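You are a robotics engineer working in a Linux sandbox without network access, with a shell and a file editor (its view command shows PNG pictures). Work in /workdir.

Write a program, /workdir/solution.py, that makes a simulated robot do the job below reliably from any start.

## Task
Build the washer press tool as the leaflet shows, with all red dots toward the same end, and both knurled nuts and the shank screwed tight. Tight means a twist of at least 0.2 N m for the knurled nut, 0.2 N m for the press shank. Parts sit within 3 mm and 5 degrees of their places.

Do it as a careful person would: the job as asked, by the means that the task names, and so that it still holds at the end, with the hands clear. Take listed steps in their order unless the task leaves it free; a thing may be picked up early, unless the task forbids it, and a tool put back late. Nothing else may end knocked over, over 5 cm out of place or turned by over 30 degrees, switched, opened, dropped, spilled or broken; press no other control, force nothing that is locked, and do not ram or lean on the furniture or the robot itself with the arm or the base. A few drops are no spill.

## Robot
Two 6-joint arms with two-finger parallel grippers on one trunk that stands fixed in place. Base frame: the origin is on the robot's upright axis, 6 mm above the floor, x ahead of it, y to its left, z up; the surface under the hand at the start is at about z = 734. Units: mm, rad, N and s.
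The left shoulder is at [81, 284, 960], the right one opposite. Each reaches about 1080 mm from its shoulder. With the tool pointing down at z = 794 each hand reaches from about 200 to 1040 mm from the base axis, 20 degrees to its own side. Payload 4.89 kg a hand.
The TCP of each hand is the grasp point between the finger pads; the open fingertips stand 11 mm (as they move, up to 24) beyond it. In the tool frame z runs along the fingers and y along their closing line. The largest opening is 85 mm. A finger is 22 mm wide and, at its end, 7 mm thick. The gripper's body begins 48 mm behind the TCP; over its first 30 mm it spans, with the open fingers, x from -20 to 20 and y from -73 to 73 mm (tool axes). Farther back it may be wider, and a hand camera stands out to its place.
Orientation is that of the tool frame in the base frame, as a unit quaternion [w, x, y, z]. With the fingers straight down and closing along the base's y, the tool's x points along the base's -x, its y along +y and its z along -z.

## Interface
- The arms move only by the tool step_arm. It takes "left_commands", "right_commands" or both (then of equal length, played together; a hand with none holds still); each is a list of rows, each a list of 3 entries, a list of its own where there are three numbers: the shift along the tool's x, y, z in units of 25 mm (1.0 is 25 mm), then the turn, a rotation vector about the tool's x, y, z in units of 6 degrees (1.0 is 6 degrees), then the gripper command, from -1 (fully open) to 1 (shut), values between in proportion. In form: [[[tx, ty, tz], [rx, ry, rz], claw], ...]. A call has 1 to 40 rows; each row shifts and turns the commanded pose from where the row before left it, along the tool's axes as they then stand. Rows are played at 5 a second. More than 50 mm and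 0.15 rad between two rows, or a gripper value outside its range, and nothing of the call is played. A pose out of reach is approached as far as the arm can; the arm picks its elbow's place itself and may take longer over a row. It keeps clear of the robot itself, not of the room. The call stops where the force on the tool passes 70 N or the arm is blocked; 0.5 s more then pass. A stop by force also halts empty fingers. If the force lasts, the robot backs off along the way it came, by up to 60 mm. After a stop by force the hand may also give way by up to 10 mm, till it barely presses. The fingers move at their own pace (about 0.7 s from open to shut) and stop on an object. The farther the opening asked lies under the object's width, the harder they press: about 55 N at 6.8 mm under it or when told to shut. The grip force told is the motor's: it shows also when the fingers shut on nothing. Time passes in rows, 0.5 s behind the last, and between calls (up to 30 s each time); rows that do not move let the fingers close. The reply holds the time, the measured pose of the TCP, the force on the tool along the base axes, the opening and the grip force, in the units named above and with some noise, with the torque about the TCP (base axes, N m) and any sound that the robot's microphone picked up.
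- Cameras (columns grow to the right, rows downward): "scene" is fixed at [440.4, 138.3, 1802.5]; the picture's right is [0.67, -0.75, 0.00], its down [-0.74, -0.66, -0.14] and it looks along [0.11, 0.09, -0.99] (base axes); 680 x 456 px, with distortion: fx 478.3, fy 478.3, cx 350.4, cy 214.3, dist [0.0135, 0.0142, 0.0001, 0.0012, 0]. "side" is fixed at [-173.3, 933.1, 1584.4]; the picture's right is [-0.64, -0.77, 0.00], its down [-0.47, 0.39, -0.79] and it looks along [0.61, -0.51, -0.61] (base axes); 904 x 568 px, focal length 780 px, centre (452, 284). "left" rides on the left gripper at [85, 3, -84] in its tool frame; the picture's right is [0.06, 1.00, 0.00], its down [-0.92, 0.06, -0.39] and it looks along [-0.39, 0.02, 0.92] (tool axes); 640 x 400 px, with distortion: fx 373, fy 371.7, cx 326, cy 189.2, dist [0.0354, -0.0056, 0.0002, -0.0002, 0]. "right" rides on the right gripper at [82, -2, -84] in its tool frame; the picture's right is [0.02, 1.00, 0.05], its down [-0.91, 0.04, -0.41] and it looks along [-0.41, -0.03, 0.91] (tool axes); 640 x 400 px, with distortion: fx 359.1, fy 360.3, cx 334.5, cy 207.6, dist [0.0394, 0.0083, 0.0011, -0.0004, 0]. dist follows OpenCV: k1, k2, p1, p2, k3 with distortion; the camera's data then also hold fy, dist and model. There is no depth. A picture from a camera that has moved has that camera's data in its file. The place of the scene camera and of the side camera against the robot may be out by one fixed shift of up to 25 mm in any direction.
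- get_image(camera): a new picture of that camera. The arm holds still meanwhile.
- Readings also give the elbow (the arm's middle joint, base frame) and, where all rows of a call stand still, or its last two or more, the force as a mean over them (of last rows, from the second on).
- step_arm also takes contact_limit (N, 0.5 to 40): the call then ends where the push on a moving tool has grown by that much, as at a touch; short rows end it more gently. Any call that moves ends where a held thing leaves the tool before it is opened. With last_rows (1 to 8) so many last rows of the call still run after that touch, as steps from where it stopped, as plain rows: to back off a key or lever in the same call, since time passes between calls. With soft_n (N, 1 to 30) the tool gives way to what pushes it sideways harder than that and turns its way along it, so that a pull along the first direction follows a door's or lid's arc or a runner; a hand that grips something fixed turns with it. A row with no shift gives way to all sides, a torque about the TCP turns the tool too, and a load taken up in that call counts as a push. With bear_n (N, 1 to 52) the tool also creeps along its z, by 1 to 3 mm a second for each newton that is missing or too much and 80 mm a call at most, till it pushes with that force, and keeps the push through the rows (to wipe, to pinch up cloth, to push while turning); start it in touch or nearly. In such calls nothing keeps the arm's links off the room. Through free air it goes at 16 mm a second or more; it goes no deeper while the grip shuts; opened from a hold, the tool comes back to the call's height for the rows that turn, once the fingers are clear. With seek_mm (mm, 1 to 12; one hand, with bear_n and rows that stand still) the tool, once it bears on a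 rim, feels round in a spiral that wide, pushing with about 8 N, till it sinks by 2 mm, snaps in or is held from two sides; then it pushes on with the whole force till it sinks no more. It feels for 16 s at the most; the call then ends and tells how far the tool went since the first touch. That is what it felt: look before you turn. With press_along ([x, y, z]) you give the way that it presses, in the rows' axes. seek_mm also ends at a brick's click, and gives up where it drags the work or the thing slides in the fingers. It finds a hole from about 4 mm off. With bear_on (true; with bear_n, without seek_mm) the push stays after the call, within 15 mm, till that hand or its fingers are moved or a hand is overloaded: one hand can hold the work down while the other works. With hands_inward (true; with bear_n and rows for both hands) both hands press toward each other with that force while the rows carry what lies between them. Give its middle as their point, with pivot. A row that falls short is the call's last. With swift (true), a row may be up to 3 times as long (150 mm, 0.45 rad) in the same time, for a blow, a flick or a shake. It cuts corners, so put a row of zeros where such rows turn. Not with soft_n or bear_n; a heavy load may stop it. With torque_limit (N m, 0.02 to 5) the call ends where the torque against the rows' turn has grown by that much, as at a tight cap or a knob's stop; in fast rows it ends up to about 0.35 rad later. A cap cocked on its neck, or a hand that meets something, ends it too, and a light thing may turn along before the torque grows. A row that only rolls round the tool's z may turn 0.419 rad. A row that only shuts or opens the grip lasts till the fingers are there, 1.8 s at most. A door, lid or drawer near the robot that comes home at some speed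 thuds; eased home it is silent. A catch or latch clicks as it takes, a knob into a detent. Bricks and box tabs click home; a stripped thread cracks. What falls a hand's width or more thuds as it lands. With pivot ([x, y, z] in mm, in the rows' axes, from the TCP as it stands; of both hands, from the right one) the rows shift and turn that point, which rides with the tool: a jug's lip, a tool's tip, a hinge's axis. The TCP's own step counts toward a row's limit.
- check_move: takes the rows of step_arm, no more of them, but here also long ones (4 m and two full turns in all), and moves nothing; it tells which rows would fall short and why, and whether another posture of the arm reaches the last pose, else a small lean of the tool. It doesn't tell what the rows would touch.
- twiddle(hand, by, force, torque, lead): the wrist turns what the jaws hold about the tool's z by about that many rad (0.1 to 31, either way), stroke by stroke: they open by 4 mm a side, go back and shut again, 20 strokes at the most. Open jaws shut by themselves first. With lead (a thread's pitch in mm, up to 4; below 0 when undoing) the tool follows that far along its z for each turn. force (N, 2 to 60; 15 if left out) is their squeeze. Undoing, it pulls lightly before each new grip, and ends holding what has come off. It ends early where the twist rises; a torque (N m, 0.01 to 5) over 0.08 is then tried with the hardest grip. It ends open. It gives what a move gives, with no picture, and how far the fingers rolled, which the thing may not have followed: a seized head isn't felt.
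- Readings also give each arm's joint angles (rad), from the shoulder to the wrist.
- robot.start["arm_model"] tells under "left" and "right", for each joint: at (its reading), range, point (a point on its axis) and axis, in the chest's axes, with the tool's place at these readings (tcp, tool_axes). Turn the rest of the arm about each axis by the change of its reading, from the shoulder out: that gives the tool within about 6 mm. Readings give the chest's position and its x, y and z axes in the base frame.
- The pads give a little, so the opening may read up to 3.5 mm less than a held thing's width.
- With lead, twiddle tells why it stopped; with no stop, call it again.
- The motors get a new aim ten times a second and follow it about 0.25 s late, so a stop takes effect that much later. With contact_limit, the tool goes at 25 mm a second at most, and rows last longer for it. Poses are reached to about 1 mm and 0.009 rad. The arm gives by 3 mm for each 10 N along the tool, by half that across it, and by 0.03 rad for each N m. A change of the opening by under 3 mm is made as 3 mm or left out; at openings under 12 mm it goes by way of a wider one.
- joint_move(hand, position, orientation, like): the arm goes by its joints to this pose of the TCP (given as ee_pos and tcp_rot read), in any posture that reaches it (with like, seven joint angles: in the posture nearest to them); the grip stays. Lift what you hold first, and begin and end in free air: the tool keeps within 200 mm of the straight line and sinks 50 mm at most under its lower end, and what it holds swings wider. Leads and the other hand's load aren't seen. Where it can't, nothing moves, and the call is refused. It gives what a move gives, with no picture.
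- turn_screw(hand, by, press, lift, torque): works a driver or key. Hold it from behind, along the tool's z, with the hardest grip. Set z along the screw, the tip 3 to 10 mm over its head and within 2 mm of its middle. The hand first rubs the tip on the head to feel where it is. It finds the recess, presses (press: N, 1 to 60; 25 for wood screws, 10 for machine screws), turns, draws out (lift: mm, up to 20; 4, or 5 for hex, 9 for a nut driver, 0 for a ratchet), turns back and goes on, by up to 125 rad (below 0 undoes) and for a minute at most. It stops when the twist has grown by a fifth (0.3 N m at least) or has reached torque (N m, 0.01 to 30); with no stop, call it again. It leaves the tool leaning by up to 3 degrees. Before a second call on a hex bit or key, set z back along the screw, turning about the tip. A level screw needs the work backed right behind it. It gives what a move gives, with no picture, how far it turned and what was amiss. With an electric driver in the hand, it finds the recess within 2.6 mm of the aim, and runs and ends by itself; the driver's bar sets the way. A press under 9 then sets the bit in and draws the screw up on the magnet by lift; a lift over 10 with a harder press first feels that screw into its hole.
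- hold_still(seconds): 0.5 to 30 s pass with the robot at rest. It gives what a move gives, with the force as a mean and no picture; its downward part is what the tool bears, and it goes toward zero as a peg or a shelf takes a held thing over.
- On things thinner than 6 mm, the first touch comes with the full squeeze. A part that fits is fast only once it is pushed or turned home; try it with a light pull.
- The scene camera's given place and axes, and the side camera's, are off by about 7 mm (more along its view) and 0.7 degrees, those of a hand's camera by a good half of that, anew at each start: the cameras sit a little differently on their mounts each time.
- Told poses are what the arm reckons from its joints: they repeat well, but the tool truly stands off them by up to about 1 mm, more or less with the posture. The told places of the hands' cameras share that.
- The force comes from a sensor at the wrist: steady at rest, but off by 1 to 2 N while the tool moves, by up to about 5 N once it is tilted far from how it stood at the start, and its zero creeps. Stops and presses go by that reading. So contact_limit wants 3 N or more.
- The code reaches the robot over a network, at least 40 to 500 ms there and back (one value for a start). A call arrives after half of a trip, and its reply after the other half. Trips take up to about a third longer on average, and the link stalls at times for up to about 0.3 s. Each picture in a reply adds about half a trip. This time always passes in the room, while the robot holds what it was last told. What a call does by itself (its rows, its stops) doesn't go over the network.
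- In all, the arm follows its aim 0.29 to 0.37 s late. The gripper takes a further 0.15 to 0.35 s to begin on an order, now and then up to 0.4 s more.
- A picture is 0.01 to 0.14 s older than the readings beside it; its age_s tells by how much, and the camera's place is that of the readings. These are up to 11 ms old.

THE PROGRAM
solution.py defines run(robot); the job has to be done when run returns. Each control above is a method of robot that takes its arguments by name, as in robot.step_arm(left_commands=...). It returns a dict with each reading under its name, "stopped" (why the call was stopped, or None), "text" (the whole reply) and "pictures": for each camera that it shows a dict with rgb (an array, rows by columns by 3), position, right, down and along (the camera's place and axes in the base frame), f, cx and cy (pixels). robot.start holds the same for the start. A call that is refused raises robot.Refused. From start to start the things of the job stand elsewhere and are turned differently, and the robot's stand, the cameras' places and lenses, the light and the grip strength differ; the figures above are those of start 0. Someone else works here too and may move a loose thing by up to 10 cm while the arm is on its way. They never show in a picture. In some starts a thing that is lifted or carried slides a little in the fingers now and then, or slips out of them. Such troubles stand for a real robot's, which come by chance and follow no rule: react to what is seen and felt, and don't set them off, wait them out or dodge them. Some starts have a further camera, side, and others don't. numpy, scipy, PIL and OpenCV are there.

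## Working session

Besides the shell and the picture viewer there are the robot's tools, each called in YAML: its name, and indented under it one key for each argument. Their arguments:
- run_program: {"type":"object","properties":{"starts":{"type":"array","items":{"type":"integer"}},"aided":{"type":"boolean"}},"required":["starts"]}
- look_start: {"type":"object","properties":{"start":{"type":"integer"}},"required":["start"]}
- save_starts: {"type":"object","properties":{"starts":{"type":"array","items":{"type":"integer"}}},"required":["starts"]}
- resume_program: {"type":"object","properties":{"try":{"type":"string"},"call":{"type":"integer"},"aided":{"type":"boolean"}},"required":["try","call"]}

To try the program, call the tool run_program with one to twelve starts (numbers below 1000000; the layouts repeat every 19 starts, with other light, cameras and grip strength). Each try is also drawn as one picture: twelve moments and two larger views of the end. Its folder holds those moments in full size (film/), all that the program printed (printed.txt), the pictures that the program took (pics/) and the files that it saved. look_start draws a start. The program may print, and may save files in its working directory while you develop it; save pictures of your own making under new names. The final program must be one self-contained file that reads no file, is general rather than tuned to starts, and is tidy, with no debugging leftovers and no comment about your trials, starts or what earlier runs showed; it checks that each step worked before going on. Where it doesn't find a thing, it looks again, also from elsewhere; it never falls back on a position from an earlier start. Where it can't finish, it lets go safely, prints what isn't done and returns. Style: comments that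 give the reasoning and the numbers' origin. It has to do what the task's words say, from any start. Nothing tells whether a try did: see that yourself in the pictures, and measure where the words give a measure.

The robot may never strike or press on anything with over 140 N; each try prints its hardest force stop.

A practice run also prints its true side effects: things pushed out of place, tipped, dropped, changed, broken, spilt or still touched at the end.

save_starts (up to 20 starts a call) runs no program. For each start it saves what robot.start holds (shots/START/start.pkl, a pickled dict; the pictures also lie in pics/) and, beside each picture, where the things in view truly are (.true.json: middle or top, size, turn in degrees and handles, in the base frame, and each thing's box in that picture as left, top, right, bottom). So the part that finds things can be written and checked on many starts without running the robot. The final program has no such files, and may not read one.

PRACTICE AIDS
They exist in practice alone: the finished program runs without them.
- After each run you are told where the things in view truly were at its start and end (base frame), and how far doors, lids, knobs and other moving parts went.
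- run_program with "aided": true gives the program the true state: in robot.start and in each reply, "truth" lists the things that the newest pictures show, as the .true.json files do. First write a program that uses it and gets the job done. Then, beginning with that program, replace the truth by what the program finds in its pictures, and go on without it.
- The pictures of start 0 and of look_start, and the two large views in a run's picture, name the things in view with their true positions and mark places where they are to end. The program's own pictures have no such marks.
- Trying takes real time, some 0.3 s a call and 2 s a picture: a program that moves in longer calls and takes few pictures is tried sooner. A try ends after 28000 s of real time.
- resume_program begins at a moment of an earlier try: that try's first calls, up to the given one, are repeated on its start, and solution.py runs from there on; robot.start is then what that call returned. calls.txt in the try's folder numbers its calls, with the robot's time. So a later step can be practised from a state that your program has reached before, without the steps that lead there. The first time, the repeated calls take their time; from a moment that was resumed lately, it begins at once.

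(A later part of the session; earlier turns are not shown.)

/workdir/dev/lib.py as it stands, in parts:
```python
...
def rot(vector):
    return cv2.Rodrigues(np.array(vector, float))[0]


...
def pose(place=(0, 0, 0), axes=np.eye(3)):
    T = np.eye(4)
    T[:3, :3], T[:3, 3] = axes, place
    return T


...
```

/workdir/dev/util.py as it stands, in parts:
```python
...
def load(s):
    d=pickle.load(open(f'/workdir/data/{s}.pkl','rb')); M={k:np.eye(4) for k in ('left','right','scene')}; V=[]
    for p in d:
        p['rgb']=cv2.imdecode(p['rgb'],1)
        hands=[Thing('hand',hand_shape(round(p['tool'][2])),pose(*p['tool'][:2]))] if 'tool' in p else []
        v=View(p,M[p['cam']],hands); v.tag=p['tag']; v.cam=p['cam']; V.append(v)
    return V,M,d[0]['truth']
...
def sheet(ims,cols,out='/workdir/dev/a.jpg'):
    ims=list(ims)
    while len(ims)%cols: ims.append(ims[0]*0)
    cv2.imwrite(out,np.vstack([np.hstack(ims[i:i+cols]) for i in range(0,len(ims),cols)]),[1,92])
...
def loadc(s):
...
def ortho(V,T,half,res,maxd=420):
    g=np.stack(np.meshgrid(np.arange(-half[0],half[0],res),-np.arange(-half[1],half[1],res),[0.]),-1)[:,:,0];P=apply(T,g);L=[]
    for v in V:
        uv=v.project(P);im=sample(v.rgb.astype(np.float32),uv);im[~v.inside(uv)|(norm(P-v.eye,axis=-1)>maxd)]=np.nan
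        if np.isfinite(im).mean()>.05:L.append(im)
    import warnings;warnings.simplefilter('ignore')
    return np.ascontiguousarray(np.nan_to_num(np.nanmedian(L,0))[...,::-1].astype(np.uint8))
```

```bash
cd /workdir && cat src/10_math.py src/20_parts.py src/30_view.py
```

```text
from functools import cached_property, lru_cache
from itertools import product

import cv2
import numpy as np
from numpy.linalg import inv, norm
from scipy.spatial.transform import Rotation

# ---------------------------------------------------------------------------
# Geometry. Poses are 4 x 4 matrices in the base frame; units are mm, rad and N.
# ---------------------------------------------------------------------------

X, Y, Z = np.eye(3)
DOWN = np.diag([-1.0, 1.0, -1.0])  # the tool's axes with the fingers straight down


def rot(vector):
    return cv2.Rodrigues(np.array(vector, float))[0]


def rotvec(matrix):
    return Rotation.from_matrix(matrix[:3, :3]).as_rotvec()


def unit(v):
    return v / np.maximum(norm(v, axis=-1, keepdims=True), 1e-9)


def wrap(angle):
    return (angle + np.pi) % (2 * np.pi) - np.pi


def pose(place=(0, 0, 0), axes=np.eye(3)):
    T = np.eye(4)
    T[:3, :3], T[:3, 3] = axes, place
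    return T


def apply(T, points):
    return np.asarray(points) @ T[:3, :3].T + T[:3, 3]


def local(T, points):
    return (points - T[:3, 3]) @ T[:3, :3]


def shifted(T, by):
    return pose(T[:3, 3] + by, T[:3, :3])


def turned(T, vector, about):
    R = rot(vector)
    return pose(about - R @ about, R) @ T


def swing(a, b):
    """The shortest turn that takes direction a to direction b, as a rotation vector."""
    axis = np.cross(a, b)
    return unit(axis) * np.arctan2(norm(axis), a @ b)


def heading(v):
    return np.arctan2(v[1], v[0])


class Shape:
    """A rigid body made of boxes and of rods along its z, with circles drawn on its faces.

    boxes: (x, y, bottom, top, length, width); rods: (x, y, bottom, top, diameter);
    circles (rims of holes): (x, y, z, diameter); dot: the red dot, given as a circle.
    """

    def __init__(self, boxes=(), rods=(), circles=(), dot=None):
        self.boxes = np.array(boxes, float).reshape(-1, 6)
        self.rods = np.array(rods, float).reshape(-1, 5)
        self.circles = np.array(circles, float).reshape(-1, 4)
        self.dot = None if dot is None else np.array(dot, float)
        b = np.vstack([self.boxes, self.rods[:, [0, 1, 2, 3, 4, 4]]])
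        self.mids = np.c_[b[:, :2], (b[:, 2] + b[:, 3]) / 2]
        self.halves = np.c_[b[:, 4:], b[:, 3] - b[:, 2]] / 2
        low, high = (self.mids - self.halves).min(0), (self.mids + self.halves).max(0)
        self.middle, self.size = (low + high) / 2, high - low
        self.radius = norm(self.size) / 2
        self.round = len(self.boxes) == 0

    def scaled(self, k):
        return Shape(self.boxes * k, self.rods * k, self.circles * k,
                     None if self.dot is None else self.dot * k)

    @cached_property
    def edges(self):
        """Points on all edges and their directions, at a spacing that suits the body's size."""
        step = np.clip(self.radius / 14, 1.5, 6)
        points, ways = [], []
        for mid, half in zip(self.mids, self.halves[:len(self.boxes)]):
            for k, a, b in product(range(3), (-1, 1), (-1, 1)):
                n = max(1, int(2 * half[k] / step))
                line = np.c_[(np.arange(n) + 0.5) * 2 / n - 1, np.full(n, a), np.full(n, b)]
                points.append(mid + np.roll(line, k, axis=1) * half)
                ways.append(np.tile(np.eye(3)[k], (n, 1)))
        circles = [*self.circles, *self.rods[:, [0, 1, 2, 4]], *self.rods[:, [0, 1, 3, 4]]]
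        for x, y, z, d in circles + ([] if self.dot is None else [self.dot]):
            a = np.linspace(0, 2 * np.pi, 4 * int(np.clip(d / 2.5, 4, 8)), endpoint=False)
            points.append([x, y, z] + d / 2 * np.c_[np.cos(a), np.sin(a), 0 * a])
            ways.append(np.c_[-np.sin(a), np.cos(a), 0 * a])
        return np.vstack(points), np.vstack(ways)

    def contour(self, eye):
        """The edges together with the rods' flanks as they are seen from the eye."""
        points, ways = map(lambda a: [a], self.edges)
        for x, y, bottom, top, d in self.rods:
            to_eye = eye[:2] - (x, y)
            spread = np.arccos(min(1, d / 2 / max(norm(to_eye), 1e-6)))
            n = int(np.clip((top - bottom) / 2.5, 2, 20))
            z = bottom + (np.arange(n) + 0.5) * (top - bottom) / n
            for a in heading(to_eye) + np.array([-spread, spread]):
                points.append([x + d / 2 * np.cos(a), y + d / 2 * np.sin(a), 0] + np.outer(z, Z))
                ways.append(np.tile(Z, (n, 1)))
        return np.vstack(points), np.vstack(ways)

    def hides(self, eye, points, grow):
        """Which points the body, grown by some mm, hides from the eye."""
        way = points - eye + 1e-9
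        start = (eye - self.mids)[:, None]
        half = np.maximum(self.halves + grow, 0.01)[:, None]
        a, b = (-half - start) / way, (half - start) / way
        enter, leave = np.minimum(a, b).max(2), np.maximum(a, b).min(2)
        n = len(self.boxes)
        if len(self.rods):
            square = (way[:, :2] ** 2).sum(1)
            nearest = -(start[n:, :, :2] * way[:, :2]).sum(2) / square
            chord = nearest ** 2 - ((start[n:, :, :2] ** 2).sum(2) - half[n:, :, 0] ** 2) / square
            chord = np.sqrt(np.maximum(chord, 0))
            enter[n:], leave[n:] = np.maximum(enter[n:], nearest - chord), np.minimum(leave[n:], nearest + chord)
        return ((enter < leave) & (enter < 1) & (enter > 0)).any(0)

    def distance(self, points):
        """Signed distance of points from the body; holes count as filled."""
        best = np.full(points.shape[:-1], np.inf)
        for k, (mid, half) in enumerate(zip(self.mids, self.halves)):
            x, y, z = (np.abs(points[..., i] - mid[i]) for i in range(3))
            if k < len(self.boxes):
                out = (x - half[0], y - half[1], z - half[2])
            else:
                out = (np.sqrt(x * x + y * y) - half[0], z - half[2])
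            outside = np.sqrt(sum(np.maximum(o, 0) ** 2 for o in out))
            best = np.minimum(best, outside + np.minimum(np.maximum.reduce(out), 0))
        return best


class Thing:
    """A shape at a pose."""

    def __init__(self, kind, shape, T):
        self.kind, self.shape, self.T = kind, shape, T

    @property
    def centre(self):
        return apply(self.T, self.shape.middle)

    @property
    def axis(self):
        return self.T[:3, 2]

    def at(self, T):
        return Thing(self.kind, self.shape, T)

    def distance(self, points):
        return self.shape.distance(local(self.T, points))


BOLSTER = Shape(boxes=[(0, 0, 0, 22, 190, 110)], rods=[(33, -20, 22, 60, 8), (-33, 20, 22, 60, 8)],
                circles=[(33, 20, 22, 8), (-33, -20, 22, 8), (64, 0, 22, 16), (-64, 0, 22, 16)], dot=(82, -42, 22, 10))


def tip_reach(width):
    """How far the fingertips stand beyond the TCP: they swing on a 57.5 mm link, 11 mm open to 24 shut."""
    return np.sqrt(57.5 ** 2 - (width / 2 - 5.5) ** 2) - 33


@lru_cache(None)
def hand_shape(width):
    """Pads, their carriers, the links and the palm at this opening, in the tool frame."""
    tip, y = tip_reach(width), width / 2
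    boxes = [(0, 0, -145, -64, 75, 84)]
    for s in (-1, 1):
        boxes += [(0, s * (y + 3.8), tip - 38, tip, 22, 7.6),
                  (0, s * (y + 11), tip - 38, tip - 17, 16, 8),
                  (0, s * (y + 17), tip - 58, tip - 36, 28, 29),
                  (0, s * (y + 8), -80, tip - 39, 39, 14)]
    return Shape(boxes)


# ---------------------------------------------------------------------------
# Pictures, and fitting shapes to their edges
# ---------------------------------------------------------------------------

def sample(image, uv):
    """Bilinear values of an image at an array of (column, row) places; zero outside."""
    grid = uv.reshape(-1, uv.shape[-2], 2).astype(np.float32)
    return cv2.remap(image, grid, None, cv2.INTER_LINEAR).reshape(uv.shape[:-1] + image.shape[2:])


def log_colour(rgb):
    """Brightness, red over green and blue over green as logarithms.

    Exposure and colour cast then only add constants, which drop out of every difference.
    The offset keeps the grain of dark places small.
    """
    r, g, b = cv2.split(np.log(rgb + np.float32(16)))
    return cv2.merge([(r + g + b) / 3, r - g, b - g])


class View:
    """One picture. mount is the correction of the camera's told pose, shared by its pictures."""

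    def __init__(self, picture, mount=np.eye(4), hands=()):
        self.rgb = np.asarray(picture["rgb"], np.uint8)
        axes = np.array([picture[k] for k in ("right", "down", "along")]).T
        self.told = pose(picture["position"], rot(rotvec(axes)))
        self.mount, self.hands = mount, list(hands)
        self.focal = np.array([picture["f"], picture.get("fy", picture["f"])])
        self.principal = np.array([picture["cx"], picture["cy"]]) - 0.5
        self.dist = np.array(picture.get("dist", np.zeros(5)), float)
        self.size = np.array(self.rgb.shape[1::-1])

    @property
    def T(self):
        return self.told @ self.mount

    @property
    def eye(self):
        return self.T[:3, 3]

    def project(self, points):
        p = local(self.T, points)
        depth = np.maximum(p[..., 2], 1e-3)
        # Clipping keeps the lens polynomial from folding far points back into the picture.
        x, y = np.clip(p[..., 0] / depth, -1.5, 1.5), np.clip(p[..., 1] / depth, -1.1, 1.1)
        k1, k2, p1, p2, k3 = self.dist
        r2 = x * x + y * y
        gain = 1 + r2 * (k1 + r2 * (k2 + r2 * k3)) + 2 * (p1 * y + p2 * x)
        return np.stack([x * gain + p2 * r2, y * gain + p1 * r2], -1) * self.focal + self.principal

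    def rays(self, uv):
        flat = ((np.asarray(uv, float) - self.principal) / self.focal).reshape(-1, 1, 2)
        flat = cv2.undistortPoints(flat, np.eye(3), self.dist)[:, 0]
        return unit(np.c_[flat, np.ones(len(flat))]) @ self.T[:3, :3].T

    def inside(self, uv, border=3):
        return ((uv > border) & (uv < self.size - 1 - border)).all(-1)

    @cached_property
    def smooth(self):
        return cv2.GaussianBlur(self.rgb.astype(np.float32), (0, 0), 0.6)

    def hidden(self, points, things, grow=1.0):
        """Which points lie behind any of these things."""
        eye, middle = self.eye, points.mean(0)
        spread, way = norm(points - middle, axis=1).max(), middle - eye
        out = np.zeros(len(points), bool)
        for other in things:
            offset = other.centre - eye
            miss = norm(offset - way * np.clip(offset @ way / (way @ way), 0, 1))
            if miss < spread + other.shape.radius + grow:
                out |= other.shape.hides(local(other.T, eye), local(other.T, points), grow)
        return out

    def outline(self, thing, others=()):
        """The visible contour: its points, their pixels, the normals there and their weights."""
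        eye = local(thing.T, self.eye)
        points, ways = thing.shape.contour(eye)
        seen = ~thing.shape.hides(eye, points, -0.15)
        points, ways = apply(thing.T, points[seen]), ways[seen] @ thing.T[:3, :3].T
        uv = self.project(points)
        seen = self.inside(uv)
        if seen.any():
            seen &= ~self.hidden(points, [t for t in others if t is not thing], 0.0)
            seen &= ~self.hidden(points, self.hands, 1.0)
        points, ways, uv = points[seen], ways[seen], uv[seen]
        along = unit(self.project(points + 0.1 * ways) - uv)
        # An edge that runs along the line of sight covers few pixels and counts for little.
        weight = norm(np.cross(ways, unit(points - self.eye)), axis=1)
        return points, uv, along[:, ::-1] * (1, -1), weight

    def nearest_edges(self, uv, normals, reach):
        """For each place, how far along its normal the likeliest edge lies, and how clear it is (0..1)."""
        step = max(0.5, reach / 16)
        offsets = np.arange(-reach - 3 * step, reach + 3.5 * step, step)
        line = uv[:, None] + offsets[:, None] * normals[:, None]
        along = (normals[:, ::-1] * (1, -1))[:, None]
        profile = sum(sample(self.smooth, line + k * along) for k in (-1, 0, 1)) / 3 + 16
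        # One divisor for a whole profile: a logarithm would pull each edge toward its dark side.
        profile = (profile / profile.mean(1, keepdims=True)) @ CONTRASTS
        strength = norm(profile[:, 2:] - profile[:, :-2], axis=2) / (2 * step)
        a, b, c = strength[:, :-2], strength[:, 1:-1], strength[:, 2:]
        offsets = offsets[2:-2]
        peaks = (b >= a) & (b > c) & self.inside(line[:, 2:-2], 2 + 2 * step)
        best = (peaks * b ** 0.7 * np.exp(-(offsets / reach) ** 2)).argmax(1)
        a, b, c, found = (v[np.arange(len(uv)), best] for v in (a, b, c, peaks))
        fine = np.clip(0.5 * (c - a) / np.maximum(2 * b - a - c, 1e-6), -1, 1)
        return offsets[best] + step * fine, found * b ** 2 / (b ** 2 + FAINT_EDGE ** 2)


# Brightness and two hue differences. Shadows change brightness alone, so hue counts for more.
CONTRASTS = np.float32([[1 / 3, 1 / 3, 1 / 3], [1.5, -1.5, 0], [0, -1.2, 1.2]]).T
FAINT_EDGE = 0.05  # log contrast per pixel that is about twice the grain of the pictures


def edge_equations(view, thing, others, reach):
    """Contour points, the pixels that each moves per mm of shift, the pixels it is off, and weights."""
    points, uv, normals, weight = view.outline(thing, others)
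    if not len(points):
        return points, points, np.zeros(0), np.zeros(0)
    off, clear = view.nearest_edges(uv, normals, reach)
    moved = view.project(points + 0.1 * np.eye(3)[:, None])
    return points, ((moved - uv) * normals).sum(2).T / 0.1, off, weight * clear


def robust_step(rows, off, weight, reach, sigma, drift):
    """Least squares that discounts stray edges; sigma holds the summed steps (drift) near zero."""
    step = np.zeros(rows.shape[1])
    for width in (reach, reach / 2, reach / 3, reach / 4):
        w = weight / (1 + ((off - rows @ step) / max(width, 0.6)) ** 2) ** 2
        step = np.linalg.solve((rows.T * w) @ rows + np.diag(sigma ** -2.0),
                               (rows.T * w) @ off - drift * sigma ** -2.0)
    return step


def calibrate(bolster, views, reaches):
    """Fit the bolster's place and size together with the mount of the camera that took the views.

    The hand rolls and leans between the views, so an error of the mount moves the bolster's
    image differently in each and can be told from the bolster's place.
    """
    mount = views[0].mount
    # Bolster: shift, turn (it lies level), size. Mount: the stated 4 mm and 0.4 degrees.
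    sigma = np.r_[50, 50, 50, 3e-4, 3e-4, 1, 0.1, 3, 3, 4, 0.005, 0.005, 0.005]
    drift = np.zeros(13)
    for reach in reaches:
        rows, offs, weights = [], [], []
        for view in views:
            points, slope, off, weight = edge_equations(view, bolster, (), reach)
            arm, own = points - bolster.T[:3, 3], slope @ view.T[:3, :3]
            rows.append(np.c_[slope, np.cross(arm, slope), (arm * slope).sum(1),
                              -own, -np.cross(local(view.T, points), own)])
            offs.append(off)
            weights.append(weight)
        off, weight = np.concatenate(offs), np.concatenate(weights)
        step = robust_step(np.vstack(rows), off, weight / max(1, reach / 2) ** 2, reach, sigma, drift)
        drift += step
        bolster.T = shifted(turned(bolster.T, step[3:6], bolster.T[:3, 3]), step[:3])
        bolster.shape = bolster.shape.scaled(1 + step[6])
        mount[:] = mount @ pose(step[7:10], rot(step[10:]))
    return (weight * (np.abs(off) < 1)).sum() / max(weight.sum(), 1)
```

```bash
cd /workdir && cat dev/collect.py dev/util.py dev/build.sh dev/mont.py
```

```text
import numpy as np, cv2, pickle, time
from scipy.spatial.transform import Rotation as Rot
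DOWN=np.diag([-1.,1,-1]); Z=np.array([0,0,1.])
def rot(v): return cv2.Rodrigues(np.array(v,float))[0]
def rotvec(R): return Rot.from_matrix(R).as_rotvec()
def unit(v): return v/max(np.linalg.norm(v),1e-9)
def wrap(a): return (a+np.pi)%(2*np.pi)-np.pi
class Arm:
    def __init__(s,robot,h):
        s.r=robot;s.h=h;s.sg=1 if h=='left' else -1;s.base=np.array([60,420*s.sg,959.7]);s.read(robot.start);s.p,s.R=s.mp,s.mR;s.claw=-1
    def read(s,r):
        q=r[s.h+'_tcp_rot'];s.mp=np.array(r[s.h+'_ee_pos']);s.mR=Rot.from_quat(q[1:]+q[:1]).as_matrix();s.w=r[s.h+'_grip_width']
    def ik(s,p,R):
        w=p-242*R[:,2]-s.base; th=np.arctan2(w[1],w[0])+s.sg*np.arcsin(min(1,134.2/np.hypot(*w[:2])))
        lat=np.array([-np.sin(th),np.cos(th),0]); a=unit(np.cross(R[:,2],lat)); e=w-100*a; e-=lat*(e@lat)
        return th,np.linalg.norm(e)
    def split(s,p,R):
        c=np.cross(-Z,R[:,2]); lean=unit(c)*np.arctan2(np.linalg.norm(c),-R[2,2]); Y=rot(-lean)@R@DOWN; th=s.ik(p,R)[0]
        return np.r_[p,lean,th+wrap(np.arctan2(Y[1,0],Y[0,0])-th)]
    def go(s,p,R):
        p=np.array(p,float);a,b=s.split(s.p,s.R),s.split(p,R)
        n=int(max(1,np.ceil(np.linalg.norm((b-a)[:3])/45),np.ceil(np.linalg.norm((b-a)[3:])/.13)));rows=[]
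        for i in range(1,n+1):
            c=a+(b-a)*i/n;Rn=rot(c[3:6])@rot(Z*c[6])@DOWN
            rows.append([(s.R.T@(c[:3]-s.p)/25).tolist(),(rotvec(s.R.T@Rn)/np.radians(6)).tolist(),s.claw]);s.p,s.R=c[:3],Rn
        rows+=[[[0,0,0],[0,0,0],s.claw]]*2
        for i in range(0,len(rows),40):
            r=s.r.step_arm(**{s.h+'_commands':rows[i:i+40]});s.read(r)
            if r['stopped']: break
        if r['stopped'] or np.linalg.norm(s.mp-p)>3: print('off',s.h,(s.mp-p).round(),r['stopped'])
        if r['stopped'] or np.linalg.norm(s.mp-p)>1.5: s.p,s.R=s.mp,s.mR
def run(robot):
    A={h:Arm(robot,h) for h in ('left','right')};data=[]
    def snap(c,tag):
        r=robot.get_image(camera=c);p=dict(r['pictures'][c]);p['tag']=tag;p['cam']=c;p['truth']=r.get('truth')
        if c in A:p['tool']=(A[c].mp,A[c].mR,A[c].w)
        data.append(p);return p
    def park(a): a.go([330,a.sg*620,1050],rot(Z*a.sg*.6)@DOWN)
    for a in A.values(): park(a)
    p=snap('scene','scene');hsv=cv2.cvtColor(p['rgb'],cv2.COLOR_RGB2HSV)
    m=((hsv[...,0]>102)&(hsv[...,0]<130)&(hsv[...,1]>50)&(hsv[...,2]>40)).astype(np.uint8)
    n,l,st,ce=cv2.connectedComponentsWithStats(cv2.morphologyEx(m,cv2.MORPH_OPEN,np.ones((5,5))));u,v=ce[1+st[1:,4].argmax()]
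    ray=p['along']+p['right']*(u-p['cx'])/p['f']+p['down']*(v-p['cy'])/p['f'];B=p['position']+ray*(760-p['position'][2])/ray[2];print(B.round())
    gx,gy=np.meshgrid(np.arange(200,1100,4.),B[1]+np.arange(-500,500,8.));P=np.stack([gx,gy,gx*0+740],-1)-p['position']
    mu,mv=[(P@p[k]/(P@p['along'])*p['f']+p[c]).astype(np.float32) for k,c in (('right','cx'),('down','cy'))]
    o=cv2.blur(cv2.remap(p['rgb'],mu,mv,1).astype(np.float32),(3,3))+4;c=np.log(o[...,[0,2]]/o[...,1:2]);c-=np.median(c[np.hypot(gx-B[0],gy-B[1])<190],0);g=((abs(c[...,0])<.12)&(abs(c[...,1])<.15)).astype(np.uint8)
    n,l,st,ce=cv2.connectedComponentsWithStats(cv2.morphologyEx(g,cv2.MORPH_OPEN,np.ones((5,5))));g=l==1+st[1:,4].argmax()
    ex,ey=gx[0][g.argmax(1)][g.any(1)],gy[g.any(1),0]
    _,an,off=max(((abs(ex*np.cos(t)+ey*np.sin(t)-d)<5).sum(),t,d) for t in np.arange(-.8,.8,.01) for d in (ex*np.cos(t)+ey*np.sin(t))[::4])
    F=rot(Z*an);O=B-F[:,0]*(B@F[:,0]-off);print(round(np.degrees(an)),round(B@F[:,0]-off))
    def go(a,p,R):
        p=np.array(p,float);d=unit((p-a.base)*[1,1,0])
        while a.ik(p,R)[1]>795:p-=d*5
        a.go(p,R)
    for a in A.values():
        th=a.ik(B,DOWN)[0];Y=rot(Z*th)
        for yaw,lean,z in ((0,(0,0),150),(1.2,(0,0),170),(2.4,(0,0),150),(1.2,(.4,-.2),170),(0,(0,-.45),170),(-1.2,(-.4,-.2),170),(-2.4,(0,0),150),(-1.2,(0,0),170)):
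            R=Y@rot([*lean,0])@rot(Z*yaw)@DOWN
            go(a,B+R[:,2]*z/R[2,2],R);snap(a.h,'calib')
        for i,dy in enumerate((70,210,350,490)):
            for dx in (40,175,310)[::1-2*(i%2)]:
                go(a,O+F@[dx,dy*a.sg,195],F@DOWN);snap(a.h,'survey')
        park(a)
    for p in data:p['rgb']=cv2.imencode('.png',p['rgb'])[1]
    pickle.dump(data,open('views.pkl','wb'))
import sys,pickle,time; sys.path.insert(0,'/workdir/dev')
from lib import *
import lib
np.set_printoptions(precision=2,suppress=True,linewidth=200)
def load(s):
    d=pickle.load(open(f'/workdir/data/{s}.pkl','rb')); M={k:np.eye(4) for k in ('left','right','scene')}; V=[]
    for p in d:
        p['rgb']=cv2.imdecode(p['rgb'],1)
        hands=[Thing('hand',hand_shape(round(p['tool'][2])),pose(*p['tool'][:2]))] if 'tool' in p else []
        v=View(p,M[p['cam']],hands); v.tag=p['tag']; v.cam=p['cam']; V.append(v)
    return V,M,d[0]['truth']
def overlay(v,things,sc=2,others=None,crop=None,pad=12,dots=True):
    im=v.rgb[...,::-1]; o=np.zeros(2)
    if crop is not None:
        uv=v.project(apply(things[0].T,things[0].shape.edges[0])); c=(uv.min(0)+uv.max(0))/2; h=(uv.max(0)-uv.min(0)).max()/2+pad
        o=c-h; sc=crop/(2*h); size=(crop,crop)
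    else: size=(int(im.shape[1]*sc),int(im.shape[0]*sc))
    im=cv2.warpAffine(np.ascontiguousarray(im),np.array([[sc,0,-o[0]*sc],[0,sc,-o[1]*sc]]),size,flags=cv2.INTER_CUBIC)
    for k,t in enumerate(things if dots else []):
        for u in (v.outline(t,things if others is None else others)[1]-o)*sc: cv2.circle(im,tuple((u*16).astype(int)),14,[(255,0,255),(255,255,0),(0,255,0),(0,255,255),(0,0,255)][k%5],-1,cv2.LINE_AA,4)
    return im
def sheet(ims,cols,out='/workdir/dev/a.jpg'):
    ims=list(ims)
    while len(ims)%cols: ims.append(ims[0]*0)
    cv2.imwrite(out,np.vstack([np.hstack(ims[i:i+cols]) for i in range(0,len(ims),cols)]),[1,92])
def fitdims(make,p,cases,reaches=(5,4,3,2,2,1.5,1.5),sig=3.,psig=(5,5,5,1e-3,1e-3,.1),fixed=()):
    """cases: list of [thing, scale, views, others]"""
    names=[n for n in p if n not in fixed]; p={k:v+1.3e-3 for k,v in p.items()}; n=len(names)
    for reach in reaches:
        R=[];O=[];W=[]
        for ci,(t,k,views,others) in enumerate(cases):
            t.shape=make(**p).scaled(k); alt=[make(**{**p,m:p[m]+1e-4}).scaled(k) for m in names]
            for v in views:
                pts,sl,off,w=edge_equations(v,t,others,reach)
                if len(pts)<10: continue
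                e=local(t.T,v.eye); c0=t.shape.contour(e)[0]; idx=norm(local(t.T,pts)[:,None]-c0,axis=2).argmin(1)
                r=np.zeros((len(pts),n+6*len(cases)))
                for j,a in enumerate(alt):
                    c=a.contour(e)[0]
                    if len(c)==len(c0): r[:,j]=(((c-c0)[idx]/1e-4)@t.T[:3,:3].T*sl).sum(1)
                r[:,n+6*ci:n+6*ci+6]=np.c_[sl,np.cross(pts-t.T[:3,3],sl)];R.append(r);O.append(off);W.append(w)
        sg=np.r_[np.full(n,sig),np.tile(psig,len(cases))]
        st=robust_step(np.vstack(R),np.concatenate(O),np.concatenate(W),reach,sg,0*sg)
        for j,m in enumerate(names): p[m]+=st[j]
        for ci,(t,*_) in enumerate(cases):
            s=st[n+6*ci:n+6*ci+6]; t.T=shifted(turned(t.T,s[3:],t.T[:3,3]),s[:3])
    O=np.concatenate(O);W=np.concatenate(W)
    print({k:round(float(v),2) for k,v in p.items()},'medabs %.2f'%np.median(abs(O[W>.5])))
    return p
import json,glob,os
def loadc(s):
    V,M,tr=load(s); f=f'/workdir/data/cal{s}.pkl'
    if not os.path.exists(f):
        t=tr[0]; out=[]
        for h in ('left','right'):
            b=Thing('b',BOLSTER,pose([t['centre'][0],t['centre'][1],740],rot(Z*np.radians(t['yaw']))))
            vs=[v for v in V if v.cam==h]; calibrate(b,vs[:8],(20,16,12,8,6,4,3,3,2,2)); q=calibrate(b,vs,(3,2,2,1.5)); assert q>.8; out.append((b.shape.size[0]/190,b.T))
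        pickle.dump((M,(out[0][0]+out[1][0])/2,(out[0][1]+out[1][1])/2),open(f,'wb'))
    M2,k,T=pickle.load(open(f,'rb'))
    for h in M: M[h][:]=M2[h]
    return V,M,tr,k,T
def runviews(d,V):
    out={}
    for f in sorted(glob.glob(d+'/pics/*.png')):
        n,c=os.path.basename(f)[:-4].split('_')
        if c not in ('left','right'): continue
        p=json.load(open(f[:-4]+'.json')); p['rgb']=cv2.imread(f)[...,::-1]; r=[v for v in V if v.cam==c][0]
        v=View(p,r.mount); v.hands=[r.hands[0].at(v.told@inv(r.told)@r.hands[0].T)]; v.cam=c; out[int(n)]=v
    return out
def hit(v,u,w,z,flip=True):
    r=v.rays([(639-u,399-w) if flip else (u,w)])[0]; return v.eye+r*(z-v.eye[2])/r[2]
def ortho(V,T,half,res,maxd=420):
    g=np.stack(np.meshgrid(np.arange(-half[0],half[0],res),-np.arange(-half[1],half[1],res),[0.]),-1)[:,:,0];P=apply(T,g);L=[]
    for v in V:
        uv=v.project(P);im=sample(v.rgb.astype(np.float32),uv);im[~v.inside(uv)|(norm(P-v.eye,axis=-1)>maxd)]=np.nan
        if np.isfinite(im).mean()>.05:L.append(im)
    import warnings;warnings.simplefilter('ignore')
    return np.ascontiguousarray(np.nan_to_num(np.nanmedian(L,0))[...,::-1].astype(np.uint8))
#!/bin/bash
# concatenates src/ into dev/lib.py (and solution.py with "sol"; extra files are appended)
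cd /workdir; cat src/*.py > dev/lib.py
if [ "$1" = sol ]; then shift; cat dev/lib.py "$@" > solution.py; fi
import sys,cv2,numpy as np,glob,os
# usage: mont.py out cols scale rot files...
out,cols,sc,rot=sys.argv[1],int(sys.argv[2]),float(sys.argv[3]),int(sys.argv[4]); ims=[]
for f in sys.argv[5:]:
    im=cv2.imread(f)
    if rot: im=im[::-1,::-1].copy()
    im=cv2.resize(im,None,fx=sc,fy=sc,interpolation=cv2.INTER_CUBIC if sc>1 else cv2.INTER_AREA)
    if ims: im=cv2.resize(im,ims[0].shape[1::-1])
    cv2.putText(im,os.path.basename(f)[:-4],(5,15),0,.5,(0,0,255),1); ims.append(im)
while len(ims)%cols: ims.append(ims[0]*0)
cv2.imwrite(out,np.vstack([np.hstack(ims[i:i+cols]) for i in range(0,len(ims),cols)]))
```

View /workdir/start0/pics/000_side.png

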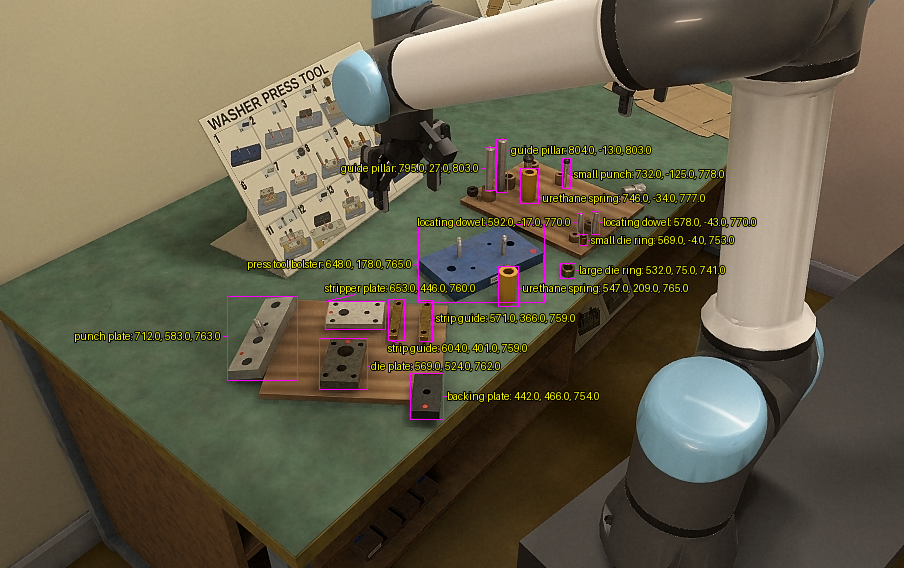

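```bash
cd /workdir && python -c "
import pickle
d=pickle.load(open('data/0.pkl','rb'))
for t in d[0]['truth']: print({k:v for k,v in t.items() if k not in ('box',)})
"; ls runs; ls runs/002_start0/pics | head -60
```

```text
{'name': 'press tool bolster', 'centre': [648.0, 178.0, 765.0], 'size': [196.0, 114.0, 63.0], 'yaw': -94.0, 'tilt': 0, 'foot_top_z': [734.0, 797.0]}
{'name': 'die plate', 'centre': [569.0, 524.0, 762.0], 'size': [91.0, 56.0, 14.0], 'yaw': -43.0, 'tilt': 0, 'foot_top_z': [754.0, 769.0]}
{'name': 'stripper plate', 'centre': [653.0, 446.0, 760.0], 'size': [91.0, 56.0, 10.0], 'yaw': 50.0, 'tilt': 0, 'foot_top_z': [754.0, 765.0]}
{'name': 'punch plate', 'centre': [712.0, 583.0, 763.0], 'size': [169.0, 52.0, 44.0], 'yaw': 131.0, 'tilt': 14, 'foot_top_z': [734.0, 793.0]}
{'name': 'backing plate', 'centre': [442.0, 466.0, 754.0], 'size': [74.0, 41.0, 17.0], 'yaw': 137.0, 'tilt': 0, 'foot_top_z': [746.0, 763.0]}
{'name': 'locating dowel', 'centre': [592.0, -17.0, 770.0], 'size': [8.0, 8.0, 47.0], 'yaw': -148.0, 'tilt': 0, 'foot_top_z': [746.0, 794.0]}
{'name': 'small die ring', 'centre': [569.0, -4.0, 753.0], 'size': [14.0, 14.0, 14.0], 'yaw': 141.0, 'tilt': 0, 'foot_top_z': [746.0, 761.0]}
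{'name': 'strip guide', 'centre': [604.0, 401.0, 759.0], 'size': [91.0, 14.0, 8.0], 'yaw': -43.0, 'tilt': 0, 'foot_top_z': [754.0, 763.0]}
{'name': 'guide pillar', 'centre': [795.0, 27.0, 803.0], 'size': [16.0, 16.0, 114.0], 'yaw': 144.0, 'tilt': 0, 'foot_top_z': [746.0, 860.0]}
{'name': 'urethane spring', 'centre': [547.0, 209.0, 765.0], 'size': [31.0, 31.0, 62.0], 'yaw': 67.0, 'tilt': 0, 'foot_top_z': [734.0, 796.0]}
{'name': 'small punch', 'centre': [732.0, -125.0, 778.0], 'size': [13.0, 13.0, 64.0], 'yaw': 85.0, 'tilt': 0, 'foot_top_z': [746.0, 810.0]}
{'name': 'locating dowel', 'centre': [578.0, -43.0, 770.0], 'size': [8.0, 8.0, 47.0], 'yaw': 171.0, 'tilt': 0, 'foot_top_z': [746.0, 794.0]}
{'name': 'large die ring', 'centre': [532.0, 75.0, 741.0], 'size': [25.0, 25.0, 14.0], 'yaw': -24.0, 'tilt': 0, 'foot_top_z': [734.0, 748.0]}
{'name': 'strip guide', 'centre': [571.0, 366.0, 759.0], 'size': [91.0, 14.0, 8.0], 'yaw': -43.0, 'tilt': 0, 'foot_top_z': [754.0, 763.0]}
{'name': 'guide pillar', 'centre': [804.0, -13.0, 803.0], 'size': [16.0, 16.0, 114.0], 'yaw': -23.0, 'tilt': 0, 'foot_top_z': [746.0, 860.0]}
{'name': 'urethane spring', 'centre': [746.0, -34.0, 777.0], 'size': [31.0, 31.0, 62.0], 'yaw': -145.0, 'tilt': 0, 'foot_top_z': [746.0, 808.0]}
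002_start0
003_start0
004_start0
004_start1
005_start0
005_start16
005_start9
006_start1
006_start10
006_start11
006_start12
006_start2
006_start3
006_start4
006_start5
006_start6
006_start7
006_start8
006_start9
007_start13
007_start14
007_start15
007_start17
007_start18
008_start1
008_start15
008_start2
000_left.json
000_left.png
000_right.json
000_right.png
000_scene.json
000_scene.png
000_side.json
000_side.png
002_left.json
002_left.png
005_left.json
005_left.png
007_left.json
007_left.png
009_left.json
009_left.png
012_left.json
012_left.png
014_left.json
014_left.png
017_left.json
017_left.png
019_left.json
019_left.png
022_left.json
022_left.png
024_left.json
024_left.png
029_left.json
029_left.png
031_left.json
031_left.png
034_left.json
034_left.png
036_left.json
036_left.png
039_left.json
039_left.png
041_left.json
041_left.png
044_left.json
044_left.png
046_left.json
046_left.png
049_left.json
049_left.png
051_left.json
051_left.png
055_right.json
055_right.png
057_right.json
057_right.png
060_right.json
060_right.png
062_right.json
062_right.png
065_right.json
065_right.png
069_right.json
069_right.png
```

```bash
cd /workdir && python dev/mont.py dev/a.jpg 6 0.35 1 runs/002_start0/pics/0[0-9][0-9]_left.png runs/002_start0/pics/0[5-9][0-9]_right.png runs/002_start0/pics/1*_right.png 2>&1 | tail -1; ls runs/002_start0/pics/*.png | wc -l
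```

```text
TypeError: 'NoneType' object is not subscriptable
33
```

View /workdir/dev/a.jpg

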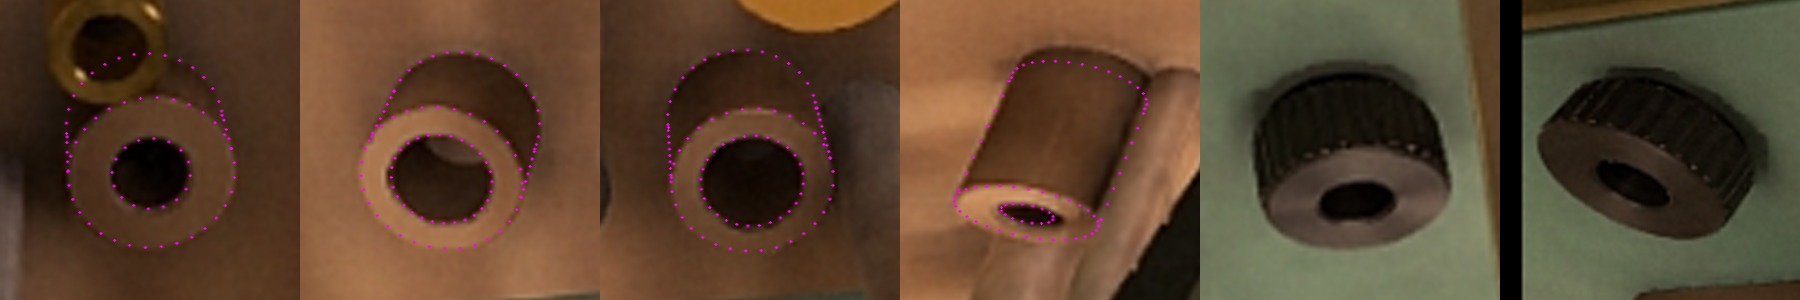

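```bash
cd /workdir && python dev/mont.py dev/a.jpg 6 0.4 1 runs/002_start0/pics/0*_left.png runs/002_start0/pics/0*_right.png 2>&1 | tail -1
```

```text
(no output)
```

View /workdir/dev/a.jpg

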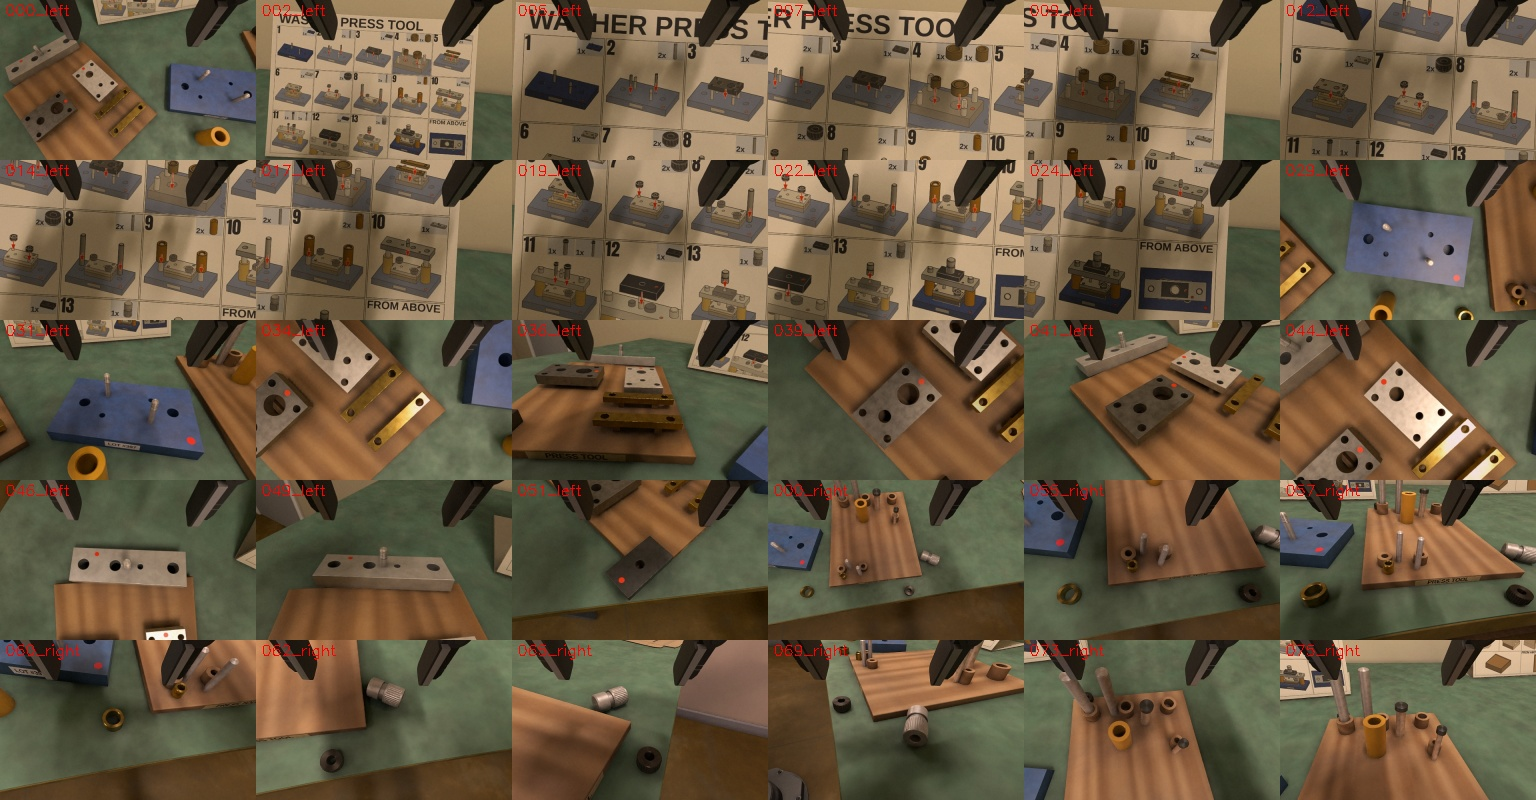

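```bash
cd /workdir && python -c "
import cv2,numpy as np
f=lambda n:cv2.imread(f'runs/002_start0/pics/{n}_left.png')[::-1,::-1]
a=f('019')[185:385,30:440];b=f('024')[185:385,150:560]
cv2.imwrite('dev/a.jpg',cv2.convertScaleAbs(cv2.resize(np.vstack([a,b]),None,fx=2.6,fy=2.6,interpolation=cv2.INTER_CUBIC),alpha=1.6))"
```

```text
(no output)
```

View /workdir/dev/a.jpg

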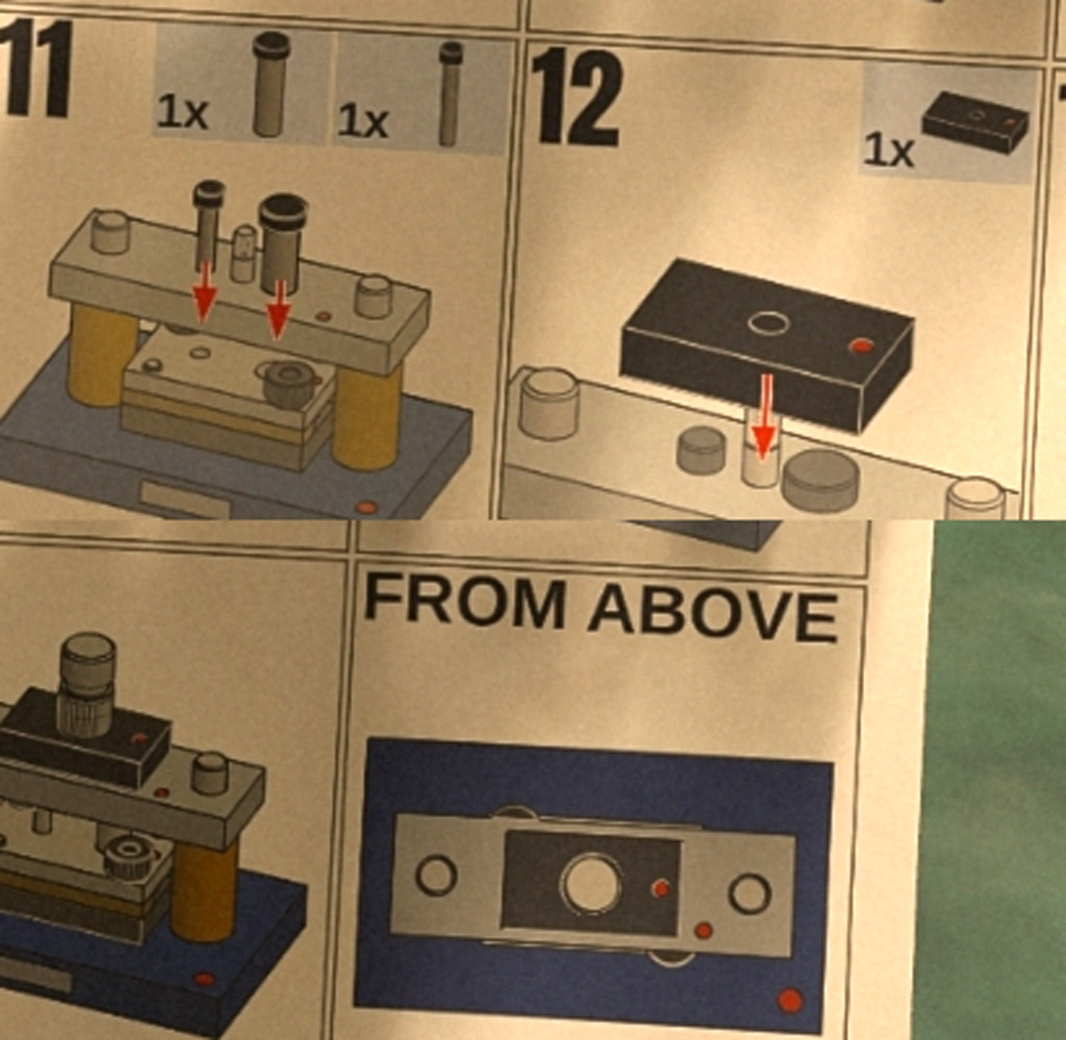

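```bash
cd /workdir && cat > dev/t4.py <<'E'
from util import *
ims=[]
for s in range(19):
    V,M,tr,k,T=loadc(s)
    v=V[0]
    F=pose([T[0,3]+60,T[1,3],T[2,3]],rot(-Z*np.pi/2))
    im=ortho([v],F,(700,430),3.6,5000); cv2.putText(im,str(s),(5,20),0,.7,(0,0,255),2); ims.append(im)
sheet(ims,4)
E
cd dev && python t4.py
```

```text
(no output)
```

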